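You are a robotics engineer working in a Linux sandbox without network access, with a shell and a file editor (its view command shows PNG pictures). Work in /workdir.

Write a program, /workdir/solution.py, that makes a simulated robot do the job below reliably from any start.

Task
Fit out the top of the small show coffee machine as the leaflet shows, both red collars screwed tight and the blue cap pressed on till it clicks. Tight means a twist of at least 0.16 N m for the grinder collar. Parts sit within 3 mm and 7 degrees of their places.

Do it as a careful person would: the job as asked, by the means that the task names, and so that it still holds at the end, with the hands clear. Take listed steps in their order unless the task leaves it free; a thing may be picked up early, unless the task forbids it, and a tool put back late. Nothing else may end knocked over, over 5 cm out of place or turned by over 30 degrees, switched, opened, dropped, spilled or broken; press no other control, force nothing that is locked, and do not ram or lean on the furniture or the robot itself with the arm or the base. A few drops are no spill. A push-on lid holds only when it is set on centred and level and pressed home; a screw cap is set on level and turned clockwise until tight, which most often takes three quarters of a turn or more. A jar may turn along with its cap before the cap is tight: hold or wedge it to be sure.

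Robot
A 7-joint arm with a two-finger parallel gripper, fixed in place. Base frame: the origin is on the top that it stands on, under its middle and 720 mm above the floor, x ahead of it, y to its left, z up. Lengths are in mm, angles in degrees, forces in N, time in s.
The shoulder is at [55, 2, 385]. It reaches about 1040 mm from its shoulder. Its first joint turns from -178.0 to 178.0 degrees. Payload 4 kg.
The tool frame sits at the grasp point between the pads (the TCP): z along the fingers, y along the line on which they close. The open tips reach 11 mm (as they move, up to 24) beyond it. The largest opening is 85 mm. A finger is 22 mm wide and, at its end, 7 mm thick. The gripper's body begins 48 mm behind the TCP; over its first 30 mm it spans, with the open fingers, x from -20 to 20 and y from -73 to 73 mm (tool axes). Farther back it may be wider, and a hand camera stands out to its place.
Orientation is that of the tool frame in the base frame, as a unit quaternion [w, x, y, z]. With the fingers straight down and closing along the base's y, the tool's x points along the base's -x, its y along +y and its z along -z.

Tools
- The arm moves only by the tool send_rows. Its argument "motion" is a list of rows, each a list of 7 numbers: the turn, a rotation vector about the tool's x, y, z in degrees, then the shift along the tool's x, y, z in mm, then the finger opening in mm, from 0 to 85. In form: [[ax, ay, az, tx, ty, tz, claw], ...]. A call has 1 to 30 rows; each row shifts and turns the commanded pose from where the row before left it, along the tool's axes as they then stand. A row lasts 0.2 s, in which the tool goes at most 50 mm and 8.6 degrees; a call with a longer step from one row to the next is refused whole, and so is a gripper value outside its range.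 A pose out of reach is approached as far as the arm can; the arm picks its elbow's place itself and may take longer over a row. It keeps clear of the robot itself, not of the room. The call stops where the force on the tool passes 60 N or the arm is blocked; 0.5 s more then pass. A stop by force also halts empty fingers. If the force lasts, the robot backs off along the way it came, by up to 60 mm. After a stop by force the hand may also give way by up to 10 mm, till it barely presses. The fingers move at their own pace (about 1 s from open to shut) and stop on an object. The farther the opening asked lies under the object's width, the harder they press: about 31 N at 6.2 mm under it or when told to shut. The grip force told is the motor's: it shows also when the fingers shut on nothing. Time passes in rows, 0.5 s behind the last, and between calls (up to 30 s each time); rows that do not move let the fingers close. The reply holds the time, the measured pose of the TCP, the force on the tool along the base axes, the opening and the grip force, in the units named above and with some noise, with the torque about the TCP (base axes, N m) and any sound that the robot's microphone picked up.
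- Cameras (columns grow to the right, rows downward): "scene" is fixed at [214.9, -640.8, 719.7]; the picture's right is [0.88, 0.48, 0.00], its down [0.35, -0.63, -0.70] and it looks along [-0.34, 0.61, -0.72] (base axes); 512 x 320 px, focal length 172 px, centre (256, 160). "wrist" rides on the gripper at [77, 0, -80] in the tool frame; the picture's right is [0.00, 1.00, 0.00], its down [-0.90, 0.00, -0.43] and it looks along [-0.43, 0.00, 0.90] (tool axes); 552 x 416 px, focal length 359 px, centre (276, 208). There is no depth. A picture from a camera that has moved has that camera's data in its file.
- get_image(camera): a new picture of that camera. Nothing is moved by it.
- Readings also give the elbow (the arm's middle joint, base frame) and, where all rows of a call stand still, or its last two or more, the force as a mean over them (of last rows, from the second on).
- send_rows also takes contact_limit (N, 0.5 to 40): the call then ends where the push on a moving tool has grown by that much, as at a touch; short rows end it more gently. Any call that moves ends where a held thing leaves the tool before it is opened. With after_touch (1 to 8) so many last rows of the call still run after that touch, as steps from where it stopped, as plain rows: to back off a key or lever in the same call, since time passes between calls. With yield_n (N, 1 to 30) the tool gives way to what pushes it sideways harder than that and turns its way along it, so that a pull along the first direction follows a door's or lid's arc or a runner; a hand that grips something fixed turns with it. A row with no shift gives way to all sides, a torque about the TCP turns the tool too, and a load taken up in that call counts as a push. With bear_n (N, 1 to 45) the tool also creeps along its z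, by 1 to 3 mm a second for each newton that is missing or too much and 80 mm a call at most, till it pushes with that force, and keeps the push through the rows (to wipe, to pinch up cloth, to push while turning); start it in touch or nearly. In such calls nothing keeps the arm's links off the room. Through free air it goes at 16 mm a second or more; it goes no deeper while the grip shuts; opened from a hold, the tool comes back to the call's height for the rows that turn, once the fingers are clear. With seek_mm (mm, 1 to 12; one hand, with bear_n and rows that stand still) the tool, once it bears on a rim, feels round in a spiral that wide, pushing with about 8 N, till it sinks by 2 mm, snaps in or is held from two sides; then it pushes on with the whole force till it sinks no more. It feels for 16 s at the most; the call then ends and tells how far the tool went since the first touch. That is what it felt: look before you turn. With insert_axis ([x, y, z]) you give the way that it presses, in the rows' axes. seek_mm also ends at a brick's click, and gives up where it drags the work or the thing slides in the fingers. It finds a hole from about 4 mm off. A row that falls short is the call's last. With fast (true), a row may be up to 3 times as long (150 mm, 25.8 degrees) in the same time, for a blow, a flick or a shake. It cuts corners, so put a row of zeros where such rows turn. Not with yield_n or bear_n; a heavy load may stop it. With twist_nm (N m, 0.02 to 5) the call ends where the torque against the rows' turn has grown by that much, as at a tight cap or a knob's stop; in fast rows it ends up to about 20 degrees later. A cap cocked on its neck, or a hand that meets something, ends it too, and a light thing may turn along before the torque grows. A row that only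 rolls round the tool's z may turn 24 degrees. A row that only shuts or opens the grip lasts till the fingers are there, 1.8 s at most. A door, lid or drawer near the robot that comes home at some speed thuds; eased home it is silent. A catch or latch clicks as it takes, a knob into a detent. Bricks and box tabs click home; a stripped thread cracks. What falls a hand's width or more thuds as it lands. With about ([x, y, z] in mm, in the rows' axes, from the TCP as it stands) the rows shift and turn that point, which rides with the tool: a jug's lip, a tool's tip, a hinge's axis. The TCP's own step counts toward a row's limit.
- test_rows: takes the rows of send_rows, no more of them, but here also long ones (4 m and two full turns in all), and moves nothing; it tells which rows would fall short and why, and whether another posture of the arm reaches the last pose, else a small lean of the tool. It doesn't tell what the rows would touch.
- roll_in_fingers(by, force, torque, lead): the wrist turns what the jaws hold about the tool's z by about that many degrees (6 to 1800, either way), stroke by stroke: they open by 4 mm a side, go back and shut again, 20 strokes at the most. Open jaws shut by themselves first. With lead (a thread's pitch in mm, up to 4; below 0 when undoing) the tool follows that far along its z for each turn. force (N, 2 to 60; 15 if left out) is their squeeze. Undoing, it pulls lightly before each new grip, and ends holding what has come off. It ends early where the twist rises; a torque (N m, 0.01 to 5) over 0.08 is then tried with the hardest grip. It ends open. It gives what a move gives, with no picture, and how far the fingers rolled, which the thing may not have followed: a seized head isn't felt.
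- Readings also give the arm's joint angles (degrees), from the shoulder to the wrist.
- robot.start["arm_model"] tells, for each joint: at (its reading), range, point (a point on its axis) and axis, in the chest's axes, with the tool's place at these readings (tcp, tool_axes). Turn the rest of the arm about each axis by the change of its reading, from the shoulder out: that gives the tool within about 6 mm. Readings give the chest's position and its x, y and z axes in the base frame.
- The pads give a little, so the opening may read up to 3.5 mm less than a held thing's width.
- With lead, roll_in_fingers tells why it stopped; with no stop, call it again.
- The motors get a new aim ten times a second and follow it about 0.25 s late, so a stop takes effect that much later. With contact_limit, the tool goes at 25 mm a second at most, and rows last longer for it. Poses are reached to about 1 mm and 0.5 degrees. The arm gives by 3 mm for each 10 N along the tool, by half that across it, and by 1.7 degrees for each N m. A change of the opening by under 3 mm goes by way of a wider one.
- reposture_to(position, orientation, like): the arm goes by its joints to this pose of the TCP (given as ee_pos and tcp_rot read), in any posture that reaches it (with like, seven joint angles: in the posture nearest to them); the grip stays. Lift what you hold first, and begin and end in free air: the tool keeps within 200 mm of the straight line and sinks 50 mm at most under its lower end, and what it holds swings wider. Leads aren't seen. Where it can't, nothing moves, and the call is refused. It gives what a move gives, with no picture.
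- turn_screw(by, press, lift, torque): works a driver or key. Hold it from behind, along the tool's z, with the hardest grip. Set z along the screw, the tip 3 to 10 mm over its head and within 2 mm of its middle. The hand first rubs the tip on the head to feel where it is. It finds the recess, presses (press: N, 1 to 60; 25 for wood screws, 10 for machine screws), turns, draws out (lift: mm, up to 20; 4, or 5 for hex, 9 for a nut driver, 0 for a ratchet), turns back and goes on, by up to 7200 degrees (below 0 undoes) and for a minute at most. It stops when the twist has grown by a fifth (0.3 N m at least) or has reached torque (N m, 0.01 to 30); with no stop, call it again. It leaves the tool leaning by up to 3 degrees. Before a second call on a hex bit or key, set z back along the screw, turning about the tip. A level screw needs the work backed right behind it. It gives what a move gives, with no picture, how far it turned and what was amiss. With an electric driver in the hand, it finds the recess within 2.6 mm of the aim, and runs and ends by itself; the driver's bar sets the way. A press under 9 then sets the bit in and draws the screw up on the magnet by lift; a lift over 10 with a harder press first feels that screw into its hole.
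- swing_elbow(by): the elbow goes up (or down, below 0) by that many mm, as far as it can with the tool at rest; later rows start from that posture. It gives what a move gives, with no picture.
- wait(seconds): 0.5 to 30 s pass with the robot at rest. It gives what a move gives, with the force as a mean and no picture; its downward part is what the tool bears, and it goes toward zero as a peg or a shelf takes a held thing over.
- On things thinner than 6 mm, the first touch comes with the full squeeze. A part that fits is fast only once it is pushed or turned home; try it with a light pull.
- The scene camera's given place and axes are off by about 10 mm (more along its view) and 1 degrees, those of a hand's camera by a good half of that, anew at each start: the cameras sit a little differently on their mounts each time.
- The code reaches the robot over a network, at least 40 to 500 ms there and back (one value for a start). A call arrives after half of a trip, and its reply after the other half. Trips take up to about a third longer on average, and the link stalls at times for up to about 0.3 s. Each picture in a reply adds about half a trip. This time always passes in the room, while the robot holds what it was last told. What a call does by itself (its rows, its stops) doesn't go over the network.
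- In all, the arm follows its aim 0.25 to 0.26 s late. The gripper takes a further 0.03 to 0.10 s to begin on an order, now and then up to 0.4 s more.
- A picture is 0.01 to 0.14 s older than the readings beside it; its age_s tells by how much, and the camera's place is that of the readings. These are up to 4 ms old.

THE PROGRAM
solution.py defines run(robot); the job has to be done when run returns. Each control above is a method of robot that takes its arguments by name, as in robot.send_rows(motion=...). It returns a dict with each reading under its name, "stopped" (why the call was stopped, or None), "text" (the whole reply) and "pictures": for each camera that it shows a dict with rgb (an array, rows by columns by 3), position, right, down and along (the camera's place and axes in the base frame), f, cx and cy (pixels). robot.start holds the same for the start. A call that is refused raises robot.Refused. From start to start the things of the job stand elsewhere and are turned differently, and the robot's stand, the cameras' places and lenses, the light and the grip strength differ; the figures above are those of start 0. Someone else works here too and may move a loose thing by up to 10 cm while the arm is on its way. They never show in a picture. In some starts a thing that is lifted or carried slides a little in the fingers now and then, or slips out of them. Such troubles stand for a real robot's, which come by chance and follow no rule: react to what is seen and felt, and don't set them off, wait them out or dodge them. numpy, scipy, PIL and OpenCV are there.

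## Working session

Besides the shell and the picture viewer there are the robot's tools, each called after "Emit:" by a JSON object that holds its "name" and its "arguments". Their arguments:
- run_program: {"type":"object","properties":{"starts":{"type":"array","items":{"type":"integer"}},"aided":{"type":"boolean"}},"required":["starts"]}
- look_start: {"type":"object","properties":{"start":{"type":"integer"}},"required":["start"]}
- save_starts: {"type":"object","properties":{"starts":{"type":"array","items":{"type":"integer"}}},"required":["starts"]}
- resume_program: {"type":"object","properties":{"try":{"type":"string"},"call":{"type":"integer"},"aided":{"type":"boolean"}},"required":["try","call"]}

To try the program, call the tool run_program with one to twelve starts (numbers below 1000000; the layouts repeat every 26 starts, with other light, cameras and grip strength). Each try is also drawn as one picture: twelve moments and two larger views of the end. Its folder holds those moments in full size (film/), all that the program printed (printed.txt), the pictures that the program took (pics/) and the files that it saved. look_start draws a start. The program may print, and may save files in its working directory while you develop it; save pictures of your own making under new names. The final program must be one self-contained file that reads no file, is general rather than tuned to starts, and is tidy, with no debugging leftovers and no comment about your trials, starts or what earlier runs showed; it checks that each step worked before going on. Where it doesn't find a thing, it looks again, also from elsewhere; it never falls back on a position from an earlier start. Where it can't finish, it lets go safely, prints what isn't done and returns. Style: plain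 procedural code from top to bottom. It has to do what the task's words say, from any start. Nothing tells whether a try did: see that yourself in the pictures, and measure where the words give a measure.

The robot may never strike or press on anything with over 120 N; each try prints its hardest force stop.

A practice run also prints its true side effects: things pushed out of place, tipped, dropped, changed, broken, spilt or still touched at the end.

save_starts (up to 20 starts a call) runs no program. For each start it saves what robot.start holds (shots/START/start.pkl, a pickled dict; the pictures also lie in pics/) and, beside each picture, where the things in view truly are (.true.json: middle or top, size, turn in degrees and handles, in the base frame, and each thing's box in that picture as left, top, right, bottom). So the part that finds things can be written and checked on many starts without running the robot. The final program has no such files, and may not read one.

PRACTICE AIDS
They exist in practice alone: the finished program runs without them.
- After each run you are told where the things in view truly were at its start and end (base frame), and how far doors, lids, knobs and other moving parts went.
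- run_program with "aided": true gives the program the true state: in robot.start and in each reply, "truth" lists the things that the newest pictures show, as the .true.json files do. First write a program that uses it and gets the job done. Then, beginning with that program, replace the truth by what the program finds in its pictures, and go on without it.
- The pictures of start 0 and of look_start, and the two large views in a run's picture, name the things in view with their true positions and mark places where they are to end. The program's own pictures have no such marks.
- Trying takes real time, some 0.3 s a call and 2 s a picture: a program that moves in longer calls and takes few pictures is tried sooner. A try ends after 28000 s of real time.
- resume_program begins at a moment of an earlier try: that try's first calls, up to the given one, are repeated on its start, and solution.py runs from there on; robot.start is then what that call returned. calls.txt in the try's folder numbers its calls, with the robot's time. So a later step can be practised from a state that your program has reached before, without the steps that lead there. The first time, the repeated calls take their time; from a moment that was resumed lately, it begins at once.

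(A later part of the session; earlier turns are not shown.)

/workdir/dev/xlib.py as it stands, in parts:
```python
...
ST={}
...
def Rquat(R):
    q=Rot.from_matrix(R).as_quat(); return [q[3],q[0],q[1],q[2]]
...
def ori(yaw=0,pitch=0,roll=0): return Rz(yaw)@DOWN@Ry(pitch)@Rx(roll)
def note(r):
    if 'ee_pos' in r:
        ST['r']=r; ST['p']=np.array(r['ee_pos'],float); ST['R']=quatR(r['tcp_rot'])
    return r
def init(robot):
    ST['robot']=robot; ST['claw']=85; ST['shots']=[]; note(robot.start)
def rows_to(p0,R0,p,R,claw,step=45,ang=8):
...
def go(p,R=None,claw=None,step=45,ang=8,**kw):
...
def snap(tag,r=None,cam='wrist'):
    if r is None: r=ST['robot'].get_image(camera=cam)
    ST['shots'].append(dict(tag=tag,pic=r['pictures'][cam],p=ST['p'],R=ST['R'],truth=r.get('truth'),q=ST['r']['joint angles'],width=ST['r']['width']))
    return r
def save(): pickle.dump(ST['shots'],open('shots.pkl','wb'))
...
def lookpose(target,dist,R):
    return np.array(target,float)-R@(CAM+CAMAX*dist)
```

Emit:
{"name": "run_program", "arguments": {"starts": [0], "aided": true}}

```text
start 0: the program ran to its end; ended at 26 s after 33 calls; force stops 0; side effects: none; picture: runs/004_start0/film.png
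truly, at the start (base frame, mm): cup warming pan middle [479.0, -293.0, 10.0], turned 97.0 degrees; cup rail middle [480.0, 398.0, 29.0], turned 89.0 degrees; ring burr middle [383.0, -156.0, 12.0], turned 101.0 degrees; empty bean hopper middle [252.0, -196.0, 43.0], turned 77.0 degrees; finger guard middle [249.0, -319.0, 28.0], turned -158.0 degrees; house lid middle [300.0, -492.0, 15.0], turned -81.0 degrees; finger guard middle [316.0, 381.0, 28.0], turned 139.0 degrees; tablet chute cap middle [431.0, -456.0, 10.0], turned 115.0 degrees; grinder collar middle [344.0, -318.0, 16.0], turned 100.0 degrees
truly, at the end (base frame, mm): cup warming pan middle [479.0, -293.0, 10.0], turned 97.0 degrees; ring burr middle [383.0, -156.0, 12.0], turned 101.0 degrees; empty bean hopper middle [252.0, -196.0, 43.0], turned 77.0 degrees; finger guard middle [249.0, -319.0, 28.0], turned -158.0 degrees; house lid middle [300.0, -492.0, 15.0], turned -81.0 degrees; tablet chute cap middle [431.0, -456.0, 10.0], turned 115.0 degrees; grinder collar middle [344.0, -318.0, 16.0], turned 100.0 degrees
175.5, -52.7, -67.0, 83.0, -44.0, 99.3, -175.6] F [-0.8, 0.3, -0.2] w 85.3 t 5.9 
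go [ 231.39 -337.35  276.03] err [ 93.61  16.05 167.57] [-21.48  12.74 -64.67] q [-175.3, -56.3, -63.1, 85.9, -46.5, 99.5, -175.3] F [1.0, -0.9, -0.7] w 85.3 t 6.9 
go [ 106.09 -513.58  259.15] err [215.21 190.98 181.25] [-21.03  12.24 -64.32] q [-175.3, -56.8, -63.0, 86.5, -46.2, 98.9, -175.2] F [-0.1, 0.0, 0.3] w 85.3 t 7.9 
go [  73.09 -382.24  259.15] err [238.31  58.34 173.75] [-20.69  11.83 -61.6 ] q [-175.4, -58.3, -61.5, 89.0, -46.9, 97.9, -175.4] F [0.4, 0.3, 0.4] w 85.3 t 8.9 
go [  40.09 -250.9   259.15] err [210.61 -54.7  135.45] [-16.65   8.94 -48.29] q [-175.3, -67.4, -53.1, 103.0, -48.2, 95.2, -175.3] F [-0.4, 0.8, 0.5] w 85.3 t 10.4 
go [  79.09 -240.4   178.15] err [158.51 -58.4  200.75] [-15.86   8.08 -45.16] q [-175.2, -70.3, -51.7, 107.1, -48.9, 94.2, -175.3] F [-0.4, 0.0, -0.8] w 85.3 t 11.4 
go [ 112.09 -371.74  178.15] err [121.91  72.74 197.25] [-16.01   7.97 -44.55] q [-175.3, -70.7, -51.7, 108.1, -49.2, 93.5, -175.2] F [-0.9, 0.9, 0.2] w 85.3 t 12.4 
go [ 145.09 -503.08  178.15] err [ 87.41 203.08 195.65] [-15.8    7.39 -44.52] q [-175.3, -71.1, -51.7, 108.4, -49.2, 93.1, -175.1] F [0.5, 0.2, 0.2] w 85.3 t 13.5 
go [ 158.76 -499.71  122.37] err [ 72.74 199.51 248.73] [-10.01  -6.75 -45.75] q [-175.3, -71.3, -51.8, 108.9, -49.5, 92.8, -175.3] F [0.8, 0.0, -0.3] w 85.3 t 14.5 
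go [ 125.76 -368.37  122.37] err [103.84  68.07 246.03] [ -9.82  -6.55 -45.32] q [-175.5, -71.5, -51.9, 109.3, -49.7, 92.6, -175.4] F [0.3, 0.5, 0.4] w 85.3 t 15.6 
go [  92.76 -237.03  122.37] err [131.64 -59.67 236.43] [ -9.99  -6.54 -44.25] q [-175.2, -72.4, -52.0, 111.5, -50.2, 91.6, -175.4] F [-0.4, 0.0, -0.4] w 85.3 t 16.6 
go [ 300. -380.  450.] err [-75.7  83.2 -90.2] [ -2.69 -25.18 -45.54] q [-175.2, -72.0, -51.8, 111.7, -50.4, 91.5, -175.2] F [0.2, 0.3, 0.1] w 85.3 t 17.6 
go [ 340. -380.  500.] err [-56.2  41.3 -68. ] [ 9.07 -8.85 27.61] q [-175.2, -38.3, -81.4, 90.5, -32.3, 83.8, -175.5] F [0.2, 0.1, -0.3] w 85.3 t 19.3 
go [ 340. -100.  520.] err [0.2 0.4 0. ] [ 0.2  -0.04  0.16] q [-152.6, -29.1, -102.4, 71.9, -9.7, 117.3, -130.9] F [0.3, 0.6, 0.2] w 85.3 t 22.4 
go [420.  40. 560.] err [ -63.3 -112.4  -33.5] [ 0.14 -0.04 -0.09] q [-175.1, -17.9, -153.6, 69.5, 1.6, 117.6, -157.4] F [-0.5, 0.2, 0.2] w 85.3 t 25.0 
go [420.  40. 650.] err [ -62.6 -110.4 -123.6] [-0.06 -0.51 -0.25] q [-174.9, -17.7, -153.4, 69.7, 1.2, 117.4, -157.5] F [-0.8, -0.2, -0.3] w 85.3 t 26.0
```

```bash
cd /workdir; ls -R runs/004_start0 | head -80; head -60 runs/004_start0/printed.txt | cut -c1-1500; head runs/004_start0/calls.txt | cut -c1-300
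```

```text
runs/004_start0:
calls.txt
film
film.png
pics
printed.txt
shots.pkl
solution.py

runs/004_start0/film:
00_0s.png
01_0s.png
02_6s.png
03_6s.png
04_11s.png
05_11s.png
06_17s.png
07_17s.png
08_22s.png
09_22s.png
10_26s.png
11_26s.png

runs/004_start0/pics:
000_scene.json
000_scene.png
000_wrist.json
000_wrist.png
002_wrist.json
002_wrist.png
006_wrist.json
006_wrist.png
008_wrist.json
008_wrist.png
010_wrist.json
010_wrist.png
012_wrist.json
012_wrist.png
014_wrist.json
014_wrist.png
017_wrist.json
017_wrist.png
019_wrist.json
019_wrist.png
021_wrist.json
021_wrist.png
023_wrist.json
023_wrist.png
025_wrist.json
025_wrist.png
028_wrist.json
028_wrist.png
033_wrist.json
033_wrist.png
035_wrist.json
035_wrist.png
037_wrist.json
037_wrist.png
[{'name': 'cup warming pan', 'centre': [479.0, -293.0, 10.0], 'size': [200.0, 80.0, 20.0], 'yaw': 97.0, 'tilt': 0, 'foot_top_z': [0.0, 20.0]}, {'name': 'cup rail', 'centre': [480.0, 398.0, 29.0], 'size': [262.0, 26.0, 58.0], 'yaw': 89.0, 'tilt': 0, 'foot_top_z': [0.0, 58.0]}, {'name': 'ring burr', 'centre': [383.0, -156.0, 12.0], 'size': [40.0, 39.0, 24.0], 'yaw': 101.0, 'tilt': 0, 'foot_top_z': [0.0, 24.0]}, {'name': 'empty bean hopper', 'centre': [252.0, -196.0, 43.0], 'size': [116.0, 113.0, 86.0], 'yaw': 77.0, 'tilt': 0, 'foot_top_z': [0.0, 86.0]}, {'name': 'finger guard', 'centre': [249.0, -319.0, 28.0], 'size': [46.0, 46.0, 56.0], 'yaw': -158.0, 'tilt': 0, 'foot_top_z': [0.0, 56.0]}, {'name': 'house lid', 'centre': [300.0, -492.0, 15.0], 'size': [117.0, 117.0, 30.0], 'yaw': -81.0, 'tilt': 0, 'foot_top_z': [0.0, 30.0]}, {'name': 'finger guard', 'centre': [316.0, 381.0, 28.0], 'size': [46.0, 46.0, 56.0], 'yaw': 139.0, 'tilt': 0, 'foot_top_z': [0.0, 56.0]}, {'name': 'tablet chute cap', 'centre': [431.0, -456.0, 10.0], 'size':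 [38.0, 38.0, 19.0], 'yaw': 115.0, 'tilt': 0, 'foot_top_z': [0.0, 19.0]}, {'name': 'grinder collar', 'centre': [344.0, -318.0, 16.0], 'size': [58.0, 58.0, 32.0], 'yaw': 100.0, 'tilt': 0, 'foot_top_z': [0.0, 32.0]}]
go [ 376. -200.  520.] err [ 0.5  1.2 -0.7] [-0.23  0.11 -0.23] q [-161.6, -23.8, -94.9, 75.0, -24.2, 102.0, -118.7] F [0.9, -1.0, 0.4] w 85.3 t 1.6 
time_s: 1.6
ee_pos: [376.5, -198.8, 519.3]
tcp_rot: [-0.001, -0.002, 1.0, 0.002]
ft_force: [0.9, -1.0, 0.4]
wrist_torque: [-0.05, 0.06, -0.01]
width: 85.3
grip_force: 0.0
joint angles: [-161.6, -23.8, -94.9, 75.0, -24.2, 102.0, -118.7]
elbow: [222.0, 65.1, 766.1]
joints allow a turn about the tool's z of: [70.0, -300.0]
chest position: [0.1, -0.3, 384.9]
chest axes: [[1.0, -0.0001, 0.0], [0.0001, 1.0, 0.0], [0.0, 0.0, 1.0]]
dict_keys(['stopped', 'text', 'time_s', 'ee_pos', 'tcp_rot', 'ft_force', 'wrist_torque', 'width', 'grip_force', 'joint angles', 'elbow', "joints allow a turn about the tool's z of", 'chest position', 'chest axes', 'truth', 'pictures']) dict_keys([])
taken dict_keys(['stopped', 'text', 'taken', 'truth', 'pictures'])
go [ 340. -380.  480.] err [ 24.4 112.3  26.4] [  0.43  -0.65 -37.63] q [-175.1, -32.7, -87.9, 72.9, -34.2, 104.7, -125.1] F [0.3, -0.7, -0.2] w 85.3 t 3.2 
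go [ 300. -380.  400.] err [30.5 57.6 52.7] [-15.81   5.14 -69.45] q [-175.5, -52.7, -67.0, 83.0, -44.0, 99.3, -175.6] F [-0.8, 0.3, -0.2] w 85.3 t 5.9 
go [ 231.39 -337.35  276.03] err [ 93.61  16.05 167.57] [-21.48  12.74 -64.67] q [-175.3, -56.3, -63.1, 85.9, -46.5, 99.5, -175.3] F [1.0, -0.9, -0.7] w 85.3 t 6.9 
go [ 106.09 -513.58  259.15] err [215.21 190.98 181.25] [-21.03  12.24 -64.32] q [-175.3, -56.8, -63.0, 86.5, -46.2, 98.9, -175.2] F [-0.1, 0.0, 0.3] w 85.3 t 7.9 
go [  73.09 -382.24  259.15] err [238.31  58.34 173.75] [-20.69  11.83 -61.6 ] q [-175.4, -58.3, -61.5, 89.0, -46.9, 97.9, -175.4] F [0.4, 0.3, 0.4] w 85.3 t 8.9 
go [  40.09 -250.9   259.15] err [210.61 -54.7  135.45] [-16.65   8.94 -48.29] q [-175.3, -67.4, -53.1, 103.0, -48.2, 95.2, -175.3] F [-0.4, 0.8, 0.5] w 85.3 t 10.4 
go [  79.09 -240.4   178.15] err [158.51 -58.4  200.75] [-15.86   8.08 -45.16] q [-175.2, -70.3, -51.7, 107.1, -48.9, 94.2, -175.3] F [-0.4, 0.0, -0.8] w 85.3 t 11.4 
go [ 112.09 -371.74  178.15] err [121.91  72.74 197.25] [-16.01   7.97 -44.55] q [-175.3, -70.7, -51.7, 108.1, -49.2, 93.5, -175.2] F [-0.9, 0.9, 0.2] w 85.3 t 12.4 
go [ 145.09 -503.08  178.15] err [ 87.41 203.08 195.65] [-15.8    7.39 -44.52] q [-175.3, -71.1, -51.7, 108.4, -49.2, 93.1, -175.1] F [0.5, 0.2, 0.2] w 85.3 t 13.5 
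go [ 158.76 -499.71  122.37] err [ 72.74 199.51 248.73] [-10.01  -6.75 -45.75] q [-175.3, -71.3, -51.8, 108.9, -49.5, 92.8, -175.3] F [0.8, 0.0, -0.3] w 85.3 t 14.5 
go [ 125.76 -368.37  122.37] err [103.84  68.07 246.03] [ -9.82  -6.55 -45.32] q [-175.5, -71.5, -51.9, 109.3, -49.7, 92.6, -175.4] F [0.3, 0.5, 0.4] w 85.3 t 15.6 
go [  92.76 -237.03  122.37] err [131.64 -59.67 236.43] [ -9.99  -6.54 -44.25] q [-175.2, -72.4, -52.0, 111.5, -50.2, 91.6, -175.4] F [-0.4, 0.0, -0.4] w 85.3 t 16.6 
go [ 300. -380.  450.] err [-75.7  83.2 -90.2] [ -2.69 -25.18 -45.54] q [-175.2, -72.0, -51.8, 111.7, -50.4, 91.5, -175.2] F [0.2, 0.3, 0.1] w 85.3 t 17.6 
go [ 340. -380.  500.] err [-56.2  41.3 -68. ] [ 9.07 -8.85 27.61] q [-175.2, -38.3, -81.4, 90.5, -32.3, 83.8, -175.5] F [0.2, 0.1, -0.3] w 85.3 t 19.3 
go [ 340. -100.  520.] err [0.2 0.4 0. ] [ 0.2  -0.04  0.16] q [-152.6, -29.1, -102.4, 71.9, -9.7, 117.3, -130.9] F [0.3, 0.6, 0.2] w 85.3 t 22.4 
go [420.  40. 560.] err [ -63.3 -112.4  -33.5] [ 0.14 -0.04 -0.09] q [-175.1, -17.9, -153.6, 69.5, 1.6, 117.6, -157.4] F [-0.5, 0.2, 0.2] w 85.3 t 25.0 
go [420.  40. 650.] err [ -62.6 -110.4 -123.6] [-0.06 -0.51 -0.25] q [-174.9, -17.7, -153.4, 69.7, 1.2, 117.4, -157.5] F [-0.8, -0.2, -0.3] w 85.3 t 26.0 
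1 1.6 s send_rows
2 1.7 s get_image
3 3.2 s send_rows
4 5.9 s send_rows
5 6.0 s get_image
6 6.9 s send_rows
7 7.0 s get_image
8 7.9 s send_rows
9 8.0 s get_image
10 8.9 s send_rows
```

View /workdir/runs/004_start0/film.png

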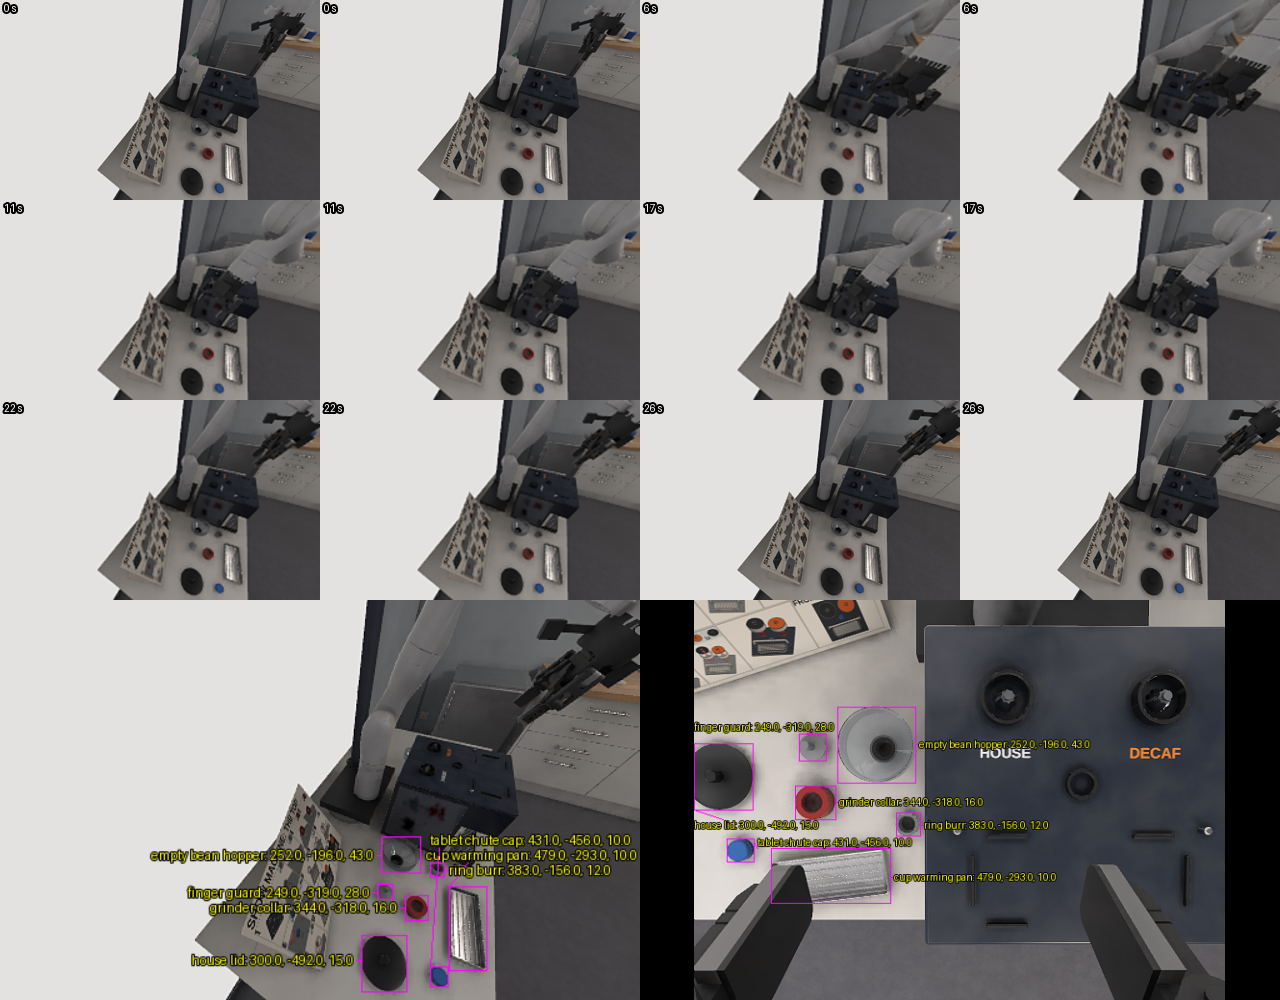

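```bash
cd /workdir; cat >> dev/xlib.py <<'E'
def arm_init(start):
    m=start['arm_model']; c=np.array(start['chest position']); A=np.array(start['chest axes']).T
    ST['at']=np.array(m['at']); ST['pt']=np.array(m['point'])@A.T+c
    ax=np.array(m['axis'])@A.T; ST['ax']=ax/np.linalg.norm(ax,axis=1)[:,None]
    ST['tcp']=A@np.array(m['tcp'])+c; ST['TR']=Rot.from_matrix(A@np.array(m['tool_axes']).T).as_matrix(); ST['rng']=np.array(m['range'])
def fk(q):
    Rs=Rot.from_rotvec(ST['ax']*np.radians(np.array(q)-ST['at'])[:,None]).as_matrix()
    R=np.eye(3);t=np.zeros(3);P=[];A=[]
    for i in range(7):
        P.append(R@ST['pt'][i]+t);A.append(R@ST['ax'][i])
        t=t+R@(ST['pt'][i]-Rs[i]@ST['pt'][i]);R=R@Rs[i]
    return R@ST['tcp']+t,R@ST['TR'],np.array(P),np.array(A)
def wrap(a): return (a+180)%360-180
def ik(p,R,q3=0):
    p=np.array(p,float)
    w=p-R[:,2]*309.5-[60,0,385]; d=min(np.linalg.norm(w),730); a,b=420.8,314.3
    q4=180-np.degrees(np.arccos(np.clip((a*a+b*b-d*d)/(2*a*b),-1,1)))
    q2=np.degrees(np.arctan2(np.hypot(*w[:2]),w[2])-np.arccos(np.clip((a*a+d*d-b*b)/(2*a*d),-1,1)))
    q1=np.degrees(np.arctan2(w[1],w[0])); yaw=np.degrees(np.arctan2(-R[0,1],R[1,1]))
    q=np.array([q1,q2,q3,q4,0,180-q2-q4,wrap(yaw+180-q1)])
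    for it in range(60):
        t,T,P,A=fk(q); e=np.r_[(p-t)/300,Rot.from_matrix(R@T.T).as_rotvec()]
        if np.linalg.norm(e)<1e-4: break
        J=np.r_[np.cross(A,t-P).T/300,A.T]; J[:,2]=0
        dq=np.degrees(J.T@np.linalg.solve(J@J.T+1e-4*np.eye(6),e)); q+=dq*min(1,20/np.abs(dq).max())
    return wrap(q),np.linalg.norm(e)
def jump(p,R,q3=0):
    q,e=ik(p,R,q3); p=np.array(p,float)
    try: r=note(ST['robot'].reposture_to(position=list(map(float,p)),orientation=list(map(float,Rquat(R))),like=list(map(float,q))))
    except ST['robot'].Refused as ex:
        print('jump refused',p,q,e,ex); return None
    print('jump',p,'want',q,'got',r['joint angles'],'err',ST['p']-p,Rot.from_matrix(R.T@ST['R']).as_rotvec(degrees=True),'fkerr',fk(r['joint angles'])[0]-ST['p'],r['time_s'],r['stopped'] or '')
    return r
E
sed -i 's/note(robot.start)$/note(robot.start); arm_init(robot.start)/' dev/xlib.py
cat > dev/x1.py <<'E'
def run(robot):
    init(robot)
    r=jump([400,-30,540],ori(-90)); print(r['text'])
    jump([420,0,560],ori(180)); snap('m')
    jump([380,-380,500],ori(-164)); snap('t')
    jump([300,-380,400],ori(-164,-25))
    snap('leaf')
    R=ori(-164,-35)
    A=np.array([175,-568,0.]);B=np.array([75,-170,0.]);U=np.array([-130,-35,270.])
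    go(lookpose((A+B)/2+U*.5,330,R),R); snap('leaf')
    for v,us in ((.72,(.17,.5,.8)),(.42,(.8,.5,.17)),(.18,(.17,.5,.8))):
        for u in us:
            R=ori(-164-(25 if u>.7 else 0),-30 if v>.3 else -20)
            go(lookpose(A+(B-A)*u+U*v,175,R),R); snap('leaf')
    go([300,-380,450],ori(-164,0))
    jump([380,-380,520],ori(-164))
    jump([420,30,560],ori(180)); snap('m')
    go([480,30,560],ori(180,10)); snap('m')
    go([400,30,450],ori(180)); snap('m')
    go([300,-30,430],ori(180)); snap('m')
    go([300,100,430],ori(180)); snap('m')
    go([500,100,430],ori(180)); snap('m')
    go([500,-40,430],ori(180)); snap('m')
    save()
E
cat dev/xlib.py dev/x1.py > solution.py
```

```text
(no output)
```

Emit:
{"name": "run_program", "arguments": {"starts": [0], "aided": true}}

```text
start 0: the program ran to its end; ended at 61 s after 43 calls; force stops 0; side effects: none; picture: runs/005_start0/film.png
truly, at the start (base frame, mm): cup warming pan middle [479.0, -293.0, 10.0], turned 97.0 degrees; cup rail middle [480.0, 398.0, 29.0], turned 89.0 degrees; ring burr middle [383.0, -156.0, 12.0], turned 101.0 degrees; empty bean hopper middle [252.0, -196.0, 43.0], turned 77.0 degrees; finger guard middle [249.0, -319.0, 28.0], turned -158.0 degrees; house lid middle [300.0, -492.0, 15.0], turned -81.0 degrees; finger guard middle [316.0, 381.0, 28.0], turned 139.0 degrees; tablet chute cap middle [431.0, -456.0, 10.0], turned 115.0 degrees; grinder collar middle [344.0, -318.0, 16.0], turned 100.0 degrees
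truly, at the end (base frame, mm): cup warming pan middle [479.0, -293.0, 10.0], turned 97.0 degrees; cup rail middle [480.0, 398.0, 29.0], turned 89.0 degrees; ring burr middle [383.0, -156.0, 12.0], turned 101.0 degrees; empty bean hopper middle [252.0, -196.0, 43.0], turned 77.0 degrees; finger guard middle [249.0, -319.0, 28.0], turned -158.0 degrees; house lid middle [300.0, -492.0, 15.0], turned -81.0 degrees; tablet chute cap middle [431.0, -456.0, 10.0], turned 115.0 degrees; grinder collar middle [344.0, -318.0, 16.0], turned 100.0 degrees
115.9, 35.2, 50.2, 57.7] F [-0.3, 1.0, 0.6] w 85.3 t 29.8 
go [  38.5  -280.68  262.69] err [-0.1  -0.62  1.11] [0.19 0.23 0.33] q [-57.1, 19.6, 12.7, 123.1, 26.0, 56.2, 42.2] F [-0.3, -0.2, -0.7] w 85.3 t 31.4 
go [  77.5  -270.18  181.69] err [ 0.3   0.08 -0.09] [-0.17 -0.46  0.08] q [-52.1, 32.4, 10.3, 126.3, 27.0, 44.2, 29.5] F [-1.0, 0.8, 0.3] w 85.3 t 32.8 
go [ 106.51 -373.35  181.69] err [ 0.69 -0.15 -0.79] [ 0.03  0.53 -0.05] q [-54.0, 34.9, 8.2, 118.2, 38.3, 41.0, 44.8] F [0.5, 0.2, 0.1] w 85.3 t 34.5 
go [ 139.51 -504.69  181.69] err [-0.21 -0.61 -0.29] [ 0.21 -0.06 -0.13] q [-60.7, 45.7, 5.3, 91.1, 32.7, 53.7, 58.6] F [0.8, -0.5, -0.3] w 85.3 t 36.1 
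go [ 158.76 -499.71  122.37] err [ 0.44 -0.29  0.73] [-0.4  -0.29  0.07] q [-66.2, 48.9, 1.0, 93.2, 28.7, 44.0, 60.9] F [0.5, -0.1, 0.3] w 85.3 t 37.3 
go [ 125.76 -368.37  122.37] err [-0.76  1.87 -0.27] [-0.03  0.22 -0.11] q [-59.0, 39.7, 7.0, 120.5, 34.1, 27.6, 49.3] F [-0.2, 0.2, -0.3] w 85.3 t 39.0 
go [  96.43 -259.83  122.37] err [ 0.87 -1.07  0.43] [ 0.07 -0.12  0.2 ] q [-54.8, 36.9, 11.1, 132.4, 24.0, 24.8, 32.3] F [0.3, 0.4, 0.2] w 85.3 t 40.6 
go [ 300. -380.  450.] err [-0.4  0.1  0.3] [ 0.15 -0.21 -0.33] q [-64.0, 19.4, -9.2, 75.0, 3.2, 86.1, 71.4] F [-0.5, -1.0, -0.2] w 85.3 t 43.2 
jump [ 380. -380.  520.] want [-50.08  26.81   0.    50.48  -0.   102.69  66.06] got [-50.4, 27.1, -0.9, 50.1, 0.5, 103.1, 65.5] err [0.6 0.5 0.3] [ 0.15 -0.21  0.13] fkerr [-0.24 -0.09 -0.62] 45.1 
jump [420.  30. 560.] want [  4.56   7.38   0.    70.25  -0.   102.36  -4.59] got [1.4, 7.5, -4.1, 70.2, 0.8, 102.4, -5.0] err [-0.4 -0.1 -0.1] [-0.23  0.   -0.23] fkerr [-0.07 -0.11 -0.18] 49.5 
go [480.  30. 560.] err [ 0.4 -1.2  0.1] [ 0.09 -0.02  0.24] q [1.2, 8.3, -3.8, 70.0, 1.3, 91.8, -4.9] F [-1.0, -0.3, 0.0] w 85.3 t 50.8 
go [400.  30. 450.] err [-0.5  1.6  0.6] [0.11 0.23 0.23] q [1.0, 4.1, -4.4, 94.1, 0.3, 81.7, -5.6] F [-0.1, -0.8, -0.4] w 85.3 t 52.5 
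go [300. -30. 430.] err [ 0.5  0.  -0.4] [ 0.23  0.23 -0.34] q [-1.6, -9.3, 5.0, 110.5, 0.6, 78.7, 6.8] F [0.5, 0.2, 0.5] w 85.3 t 54.0 
go [300. 100. 430.] err [ 0.2 -0.6 -1.6] [-0.11 -0.46  0.11] q [7.8, -6.0, -12.5, 107.8, -1.4, 78.5, -20.1] F [0.6, -0.5, 0.3] w 85.3 t 56.2 
go [500. 100. 430.] err [-0.9 -0.1  0.7] [-0.34 -0.11 -0.  ] q [6.7, 19.8, -9.0, 78.0, 3.3, 82.6, -15.7] F [0.9, 0.8, -0.2] w 85.3 t 58.8 
go [500. -40. 430.] err [ 2.1  0.3 -0.9] [ 0.    0.34 -0.11] q [-8.6, 18.4, -4.7, 80.0, 1.5, 81.4, 4.0] F [0.5, -0.7, 0.3] w 85.3 t 61.1
```

```bash
cd /workdir; head -24 runs/005_start0/printed.txt | cut -c1-300; cat > sheet.py <<'E'
import sys,pickle
from PIL import Image,ImageDraw
def sheet(ims,out,cols=3,scale=1.0,labels=None):
    ims=[Image.fromarray(i) if not isinstance(i,Image.Image) else i for i in ims]
    w=int(max(i.width for i in ims)*scale);h=int(max(i.height for i in ims)*scale)
    S=Image.new('RGB',(w*cols,h*((len(ims)+cols-1)//cols)))
    for k,i in enumerate(ims):
        S.paste(i.resize((int(i.width*scale),int(i.height*scale)),Image.BICUBIC),((k%cols)*w,(k//cols)*h))
        ImageDraw.Draw(S).text(((k%cols)*w+3,(k//cols)*h+3),str(labels[k] if labels else k),fill=(255,255,0),stroke_width=1,stroke_fill=(0,0,0))
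    S.save(out)
if __name__=='__main__':
    sh=pickle.load(open(sys.argv[1]+'/shots.pkl','rb'))
    idx=list(eval(sys.argv[2]))
    sheet([sh[i]['pic']['rgb'] for i in idx],sys.argv[3],int(sys.argv[4]),float(sys.argv[5]),[f"{i} {sh[i]['tag']}" for i in idx])
E
python3 sheet.py runs/005_start0 "[3,4,5,6]" pics/a.png 2 1.8;python3 sheet.py runs/005_start0 "[9,8,7,10,11,12]" pics/b.png 2 1.8; python3 sheet.py runs/005_start0 "[13,15,16,17,18,1]" pics/c.png 2 1.8
```

```text
jump [400. -30. 540.] want [-5.27  4.1   0.   77.69 -0.   98.21 95.24] got [-5.8, 4.2, -0.4, 77.6, -0.2, 98.3, 95.1] err [ 0.3 -0.1 -0.1] [0.08 0.24 0.32] fkerr [-0.17  0.25 -0.04] 12.6 
time_s: 12.6
ee_pos: [400.3, -30.1, 539.9]
tcp_rot: [-0.002, 0.709, 0.705, 0.001]
ft_force: [0.7, -1.1, 0.4]
wrist_torque: [-0.04, 0.04, -0.01]
width: 85.3
grip_force: 0.0
joint angles: [-5.8, 4.2, -0.4, 77.6, -0.2, 98.3, 95.1]
elbow: [90.0, -9.9, 803.1]
chest position: [0.1, -0.3, 384.9]
chest axes: [[1.0, 0.0, 0.0], [0.0, 1.0, 0.0], [0.0, 0.0, 1.0]]
jump [420.   0. 560.] want [ -0.2    7.2    0.    70.46  -0.   102.33   0.18] got [2.5, 7.1, 3.3, 70.5, -0.5, 102.4, 0.9] err [-0.2  0.4  0. ] [ 0.11 -0.11 -0.23] fkerr [ 0.03 -0.1   0.38] 18.2 
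jump [ 380. -380.  500.] want [-50.08  26.18   0.    55.21  -0.    98.6   66.06] got [-49.9, 26.4, 0.3, 54.9, -0.1, 98.8, 66.3] err [ 0.3 -0.5  0.1] [ 0.11  0.02 -0.1 ] fkerr [ 0.23 -0.13 -0.33] 22.6 
jump [ 300. -380.  400.] want [-43.42  27.89   0.    76.13  21.33  89.38  56.62] got [-42.2, 27.8, 2.1, 76.3, 20.5, 88.9, 57.5] err [-0.6 -0.2 -0.6] [-0.01  0.16 -0.01] fkerr [ 0.44 -0.28  0.14] 24.6 
go [ 231.39 -337.35  276.03] err [1.11 1.15 0.47] [ 0.09 -0.16  0.29] q [-37.9, 31.3, 3.1, 101.9, 29.0, 70.5, 40.9] F [0.0, 0.1, 0.4] w 85.3 t 26.3 
go [ 100.51 -515.19  262.69] err [-0.51 -2.01 -1.39] [ 0.    0.05 -0.43] q [-64.5, 37.9, 6.5, 88.8, 30.2, 59.8, 69.3] F [0.2, 0.3, 0.2] w 85.3 t 28.1 
go [  67.51 -383.85  262.69] err [0.99 1.15 0.21] [-0.12 -0.1  -0.04] q [-58.7, 23.7, 8.8, 115.9, 35.2, 50.2, 57.7] F [-0.3, 1.0, 0.6] w 85.3 t 29.8 
go [  38.5  -280.68  262.69] err [-0.1  -0.62  1.11] [0.19 0.23 0.33] q [-57.1, 19.6, 12.7, 123.1, 26.0, 56.2, 42.2] F [-0.3, -0.2, -0.7] w 85.3 t 31.4 
go [  77.5  -270.18  181.69] err [ 0.3   0.08 -0.09] [-0.17 -0.46  0.08] q [-52.1, 32.4, 10.3, 126.3, 27.0, 44.2, 29.5] F [-1.0, 0.8, 0.3] w 85.3 t 32.8 
go [ 106.51 -373.35  181.69] err [ 0.69 -0.15 -0.79] [ 0.03  0.53 -0.05] q [-54.0, 34.9, 8.2, 118.2, 38.3, 41.0, 44.8] F [0.5, 0.2, 0.1] w 85.3 t 34.5 
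go [ 139.51 -504.69  181.69] err [-0.21 -0.61 -0.29] [ 0.21 -0.06 -0.13] q [-60.7, 45.7, 5.3, 91.1, 32.7, 53.7, 58.6] F [0.8, -0.5, -0.3] w 85.3 t 36.1 
go [ 158.76 -499.71  122.37] err [ 0.44 -0.29  0.73] [-0.4  -0.29  0.07] q [-66.2, 48.9, 1.0, 93.2, 28.7, 44.0, 60.9] F [0.5, -0.1, 0.3] w 85.3 t 37.3 
go [ 125.76 -368.37  122.37] err [-0.76  1.87 -0.27] [-0.03  0.22 -0.11] q [-59.0, 39.7, 7.0, 120.5, 34.1, 27.6, 49.3] F [-0.2, 0.2, -0.3] w 85.3 t 39.0 
```

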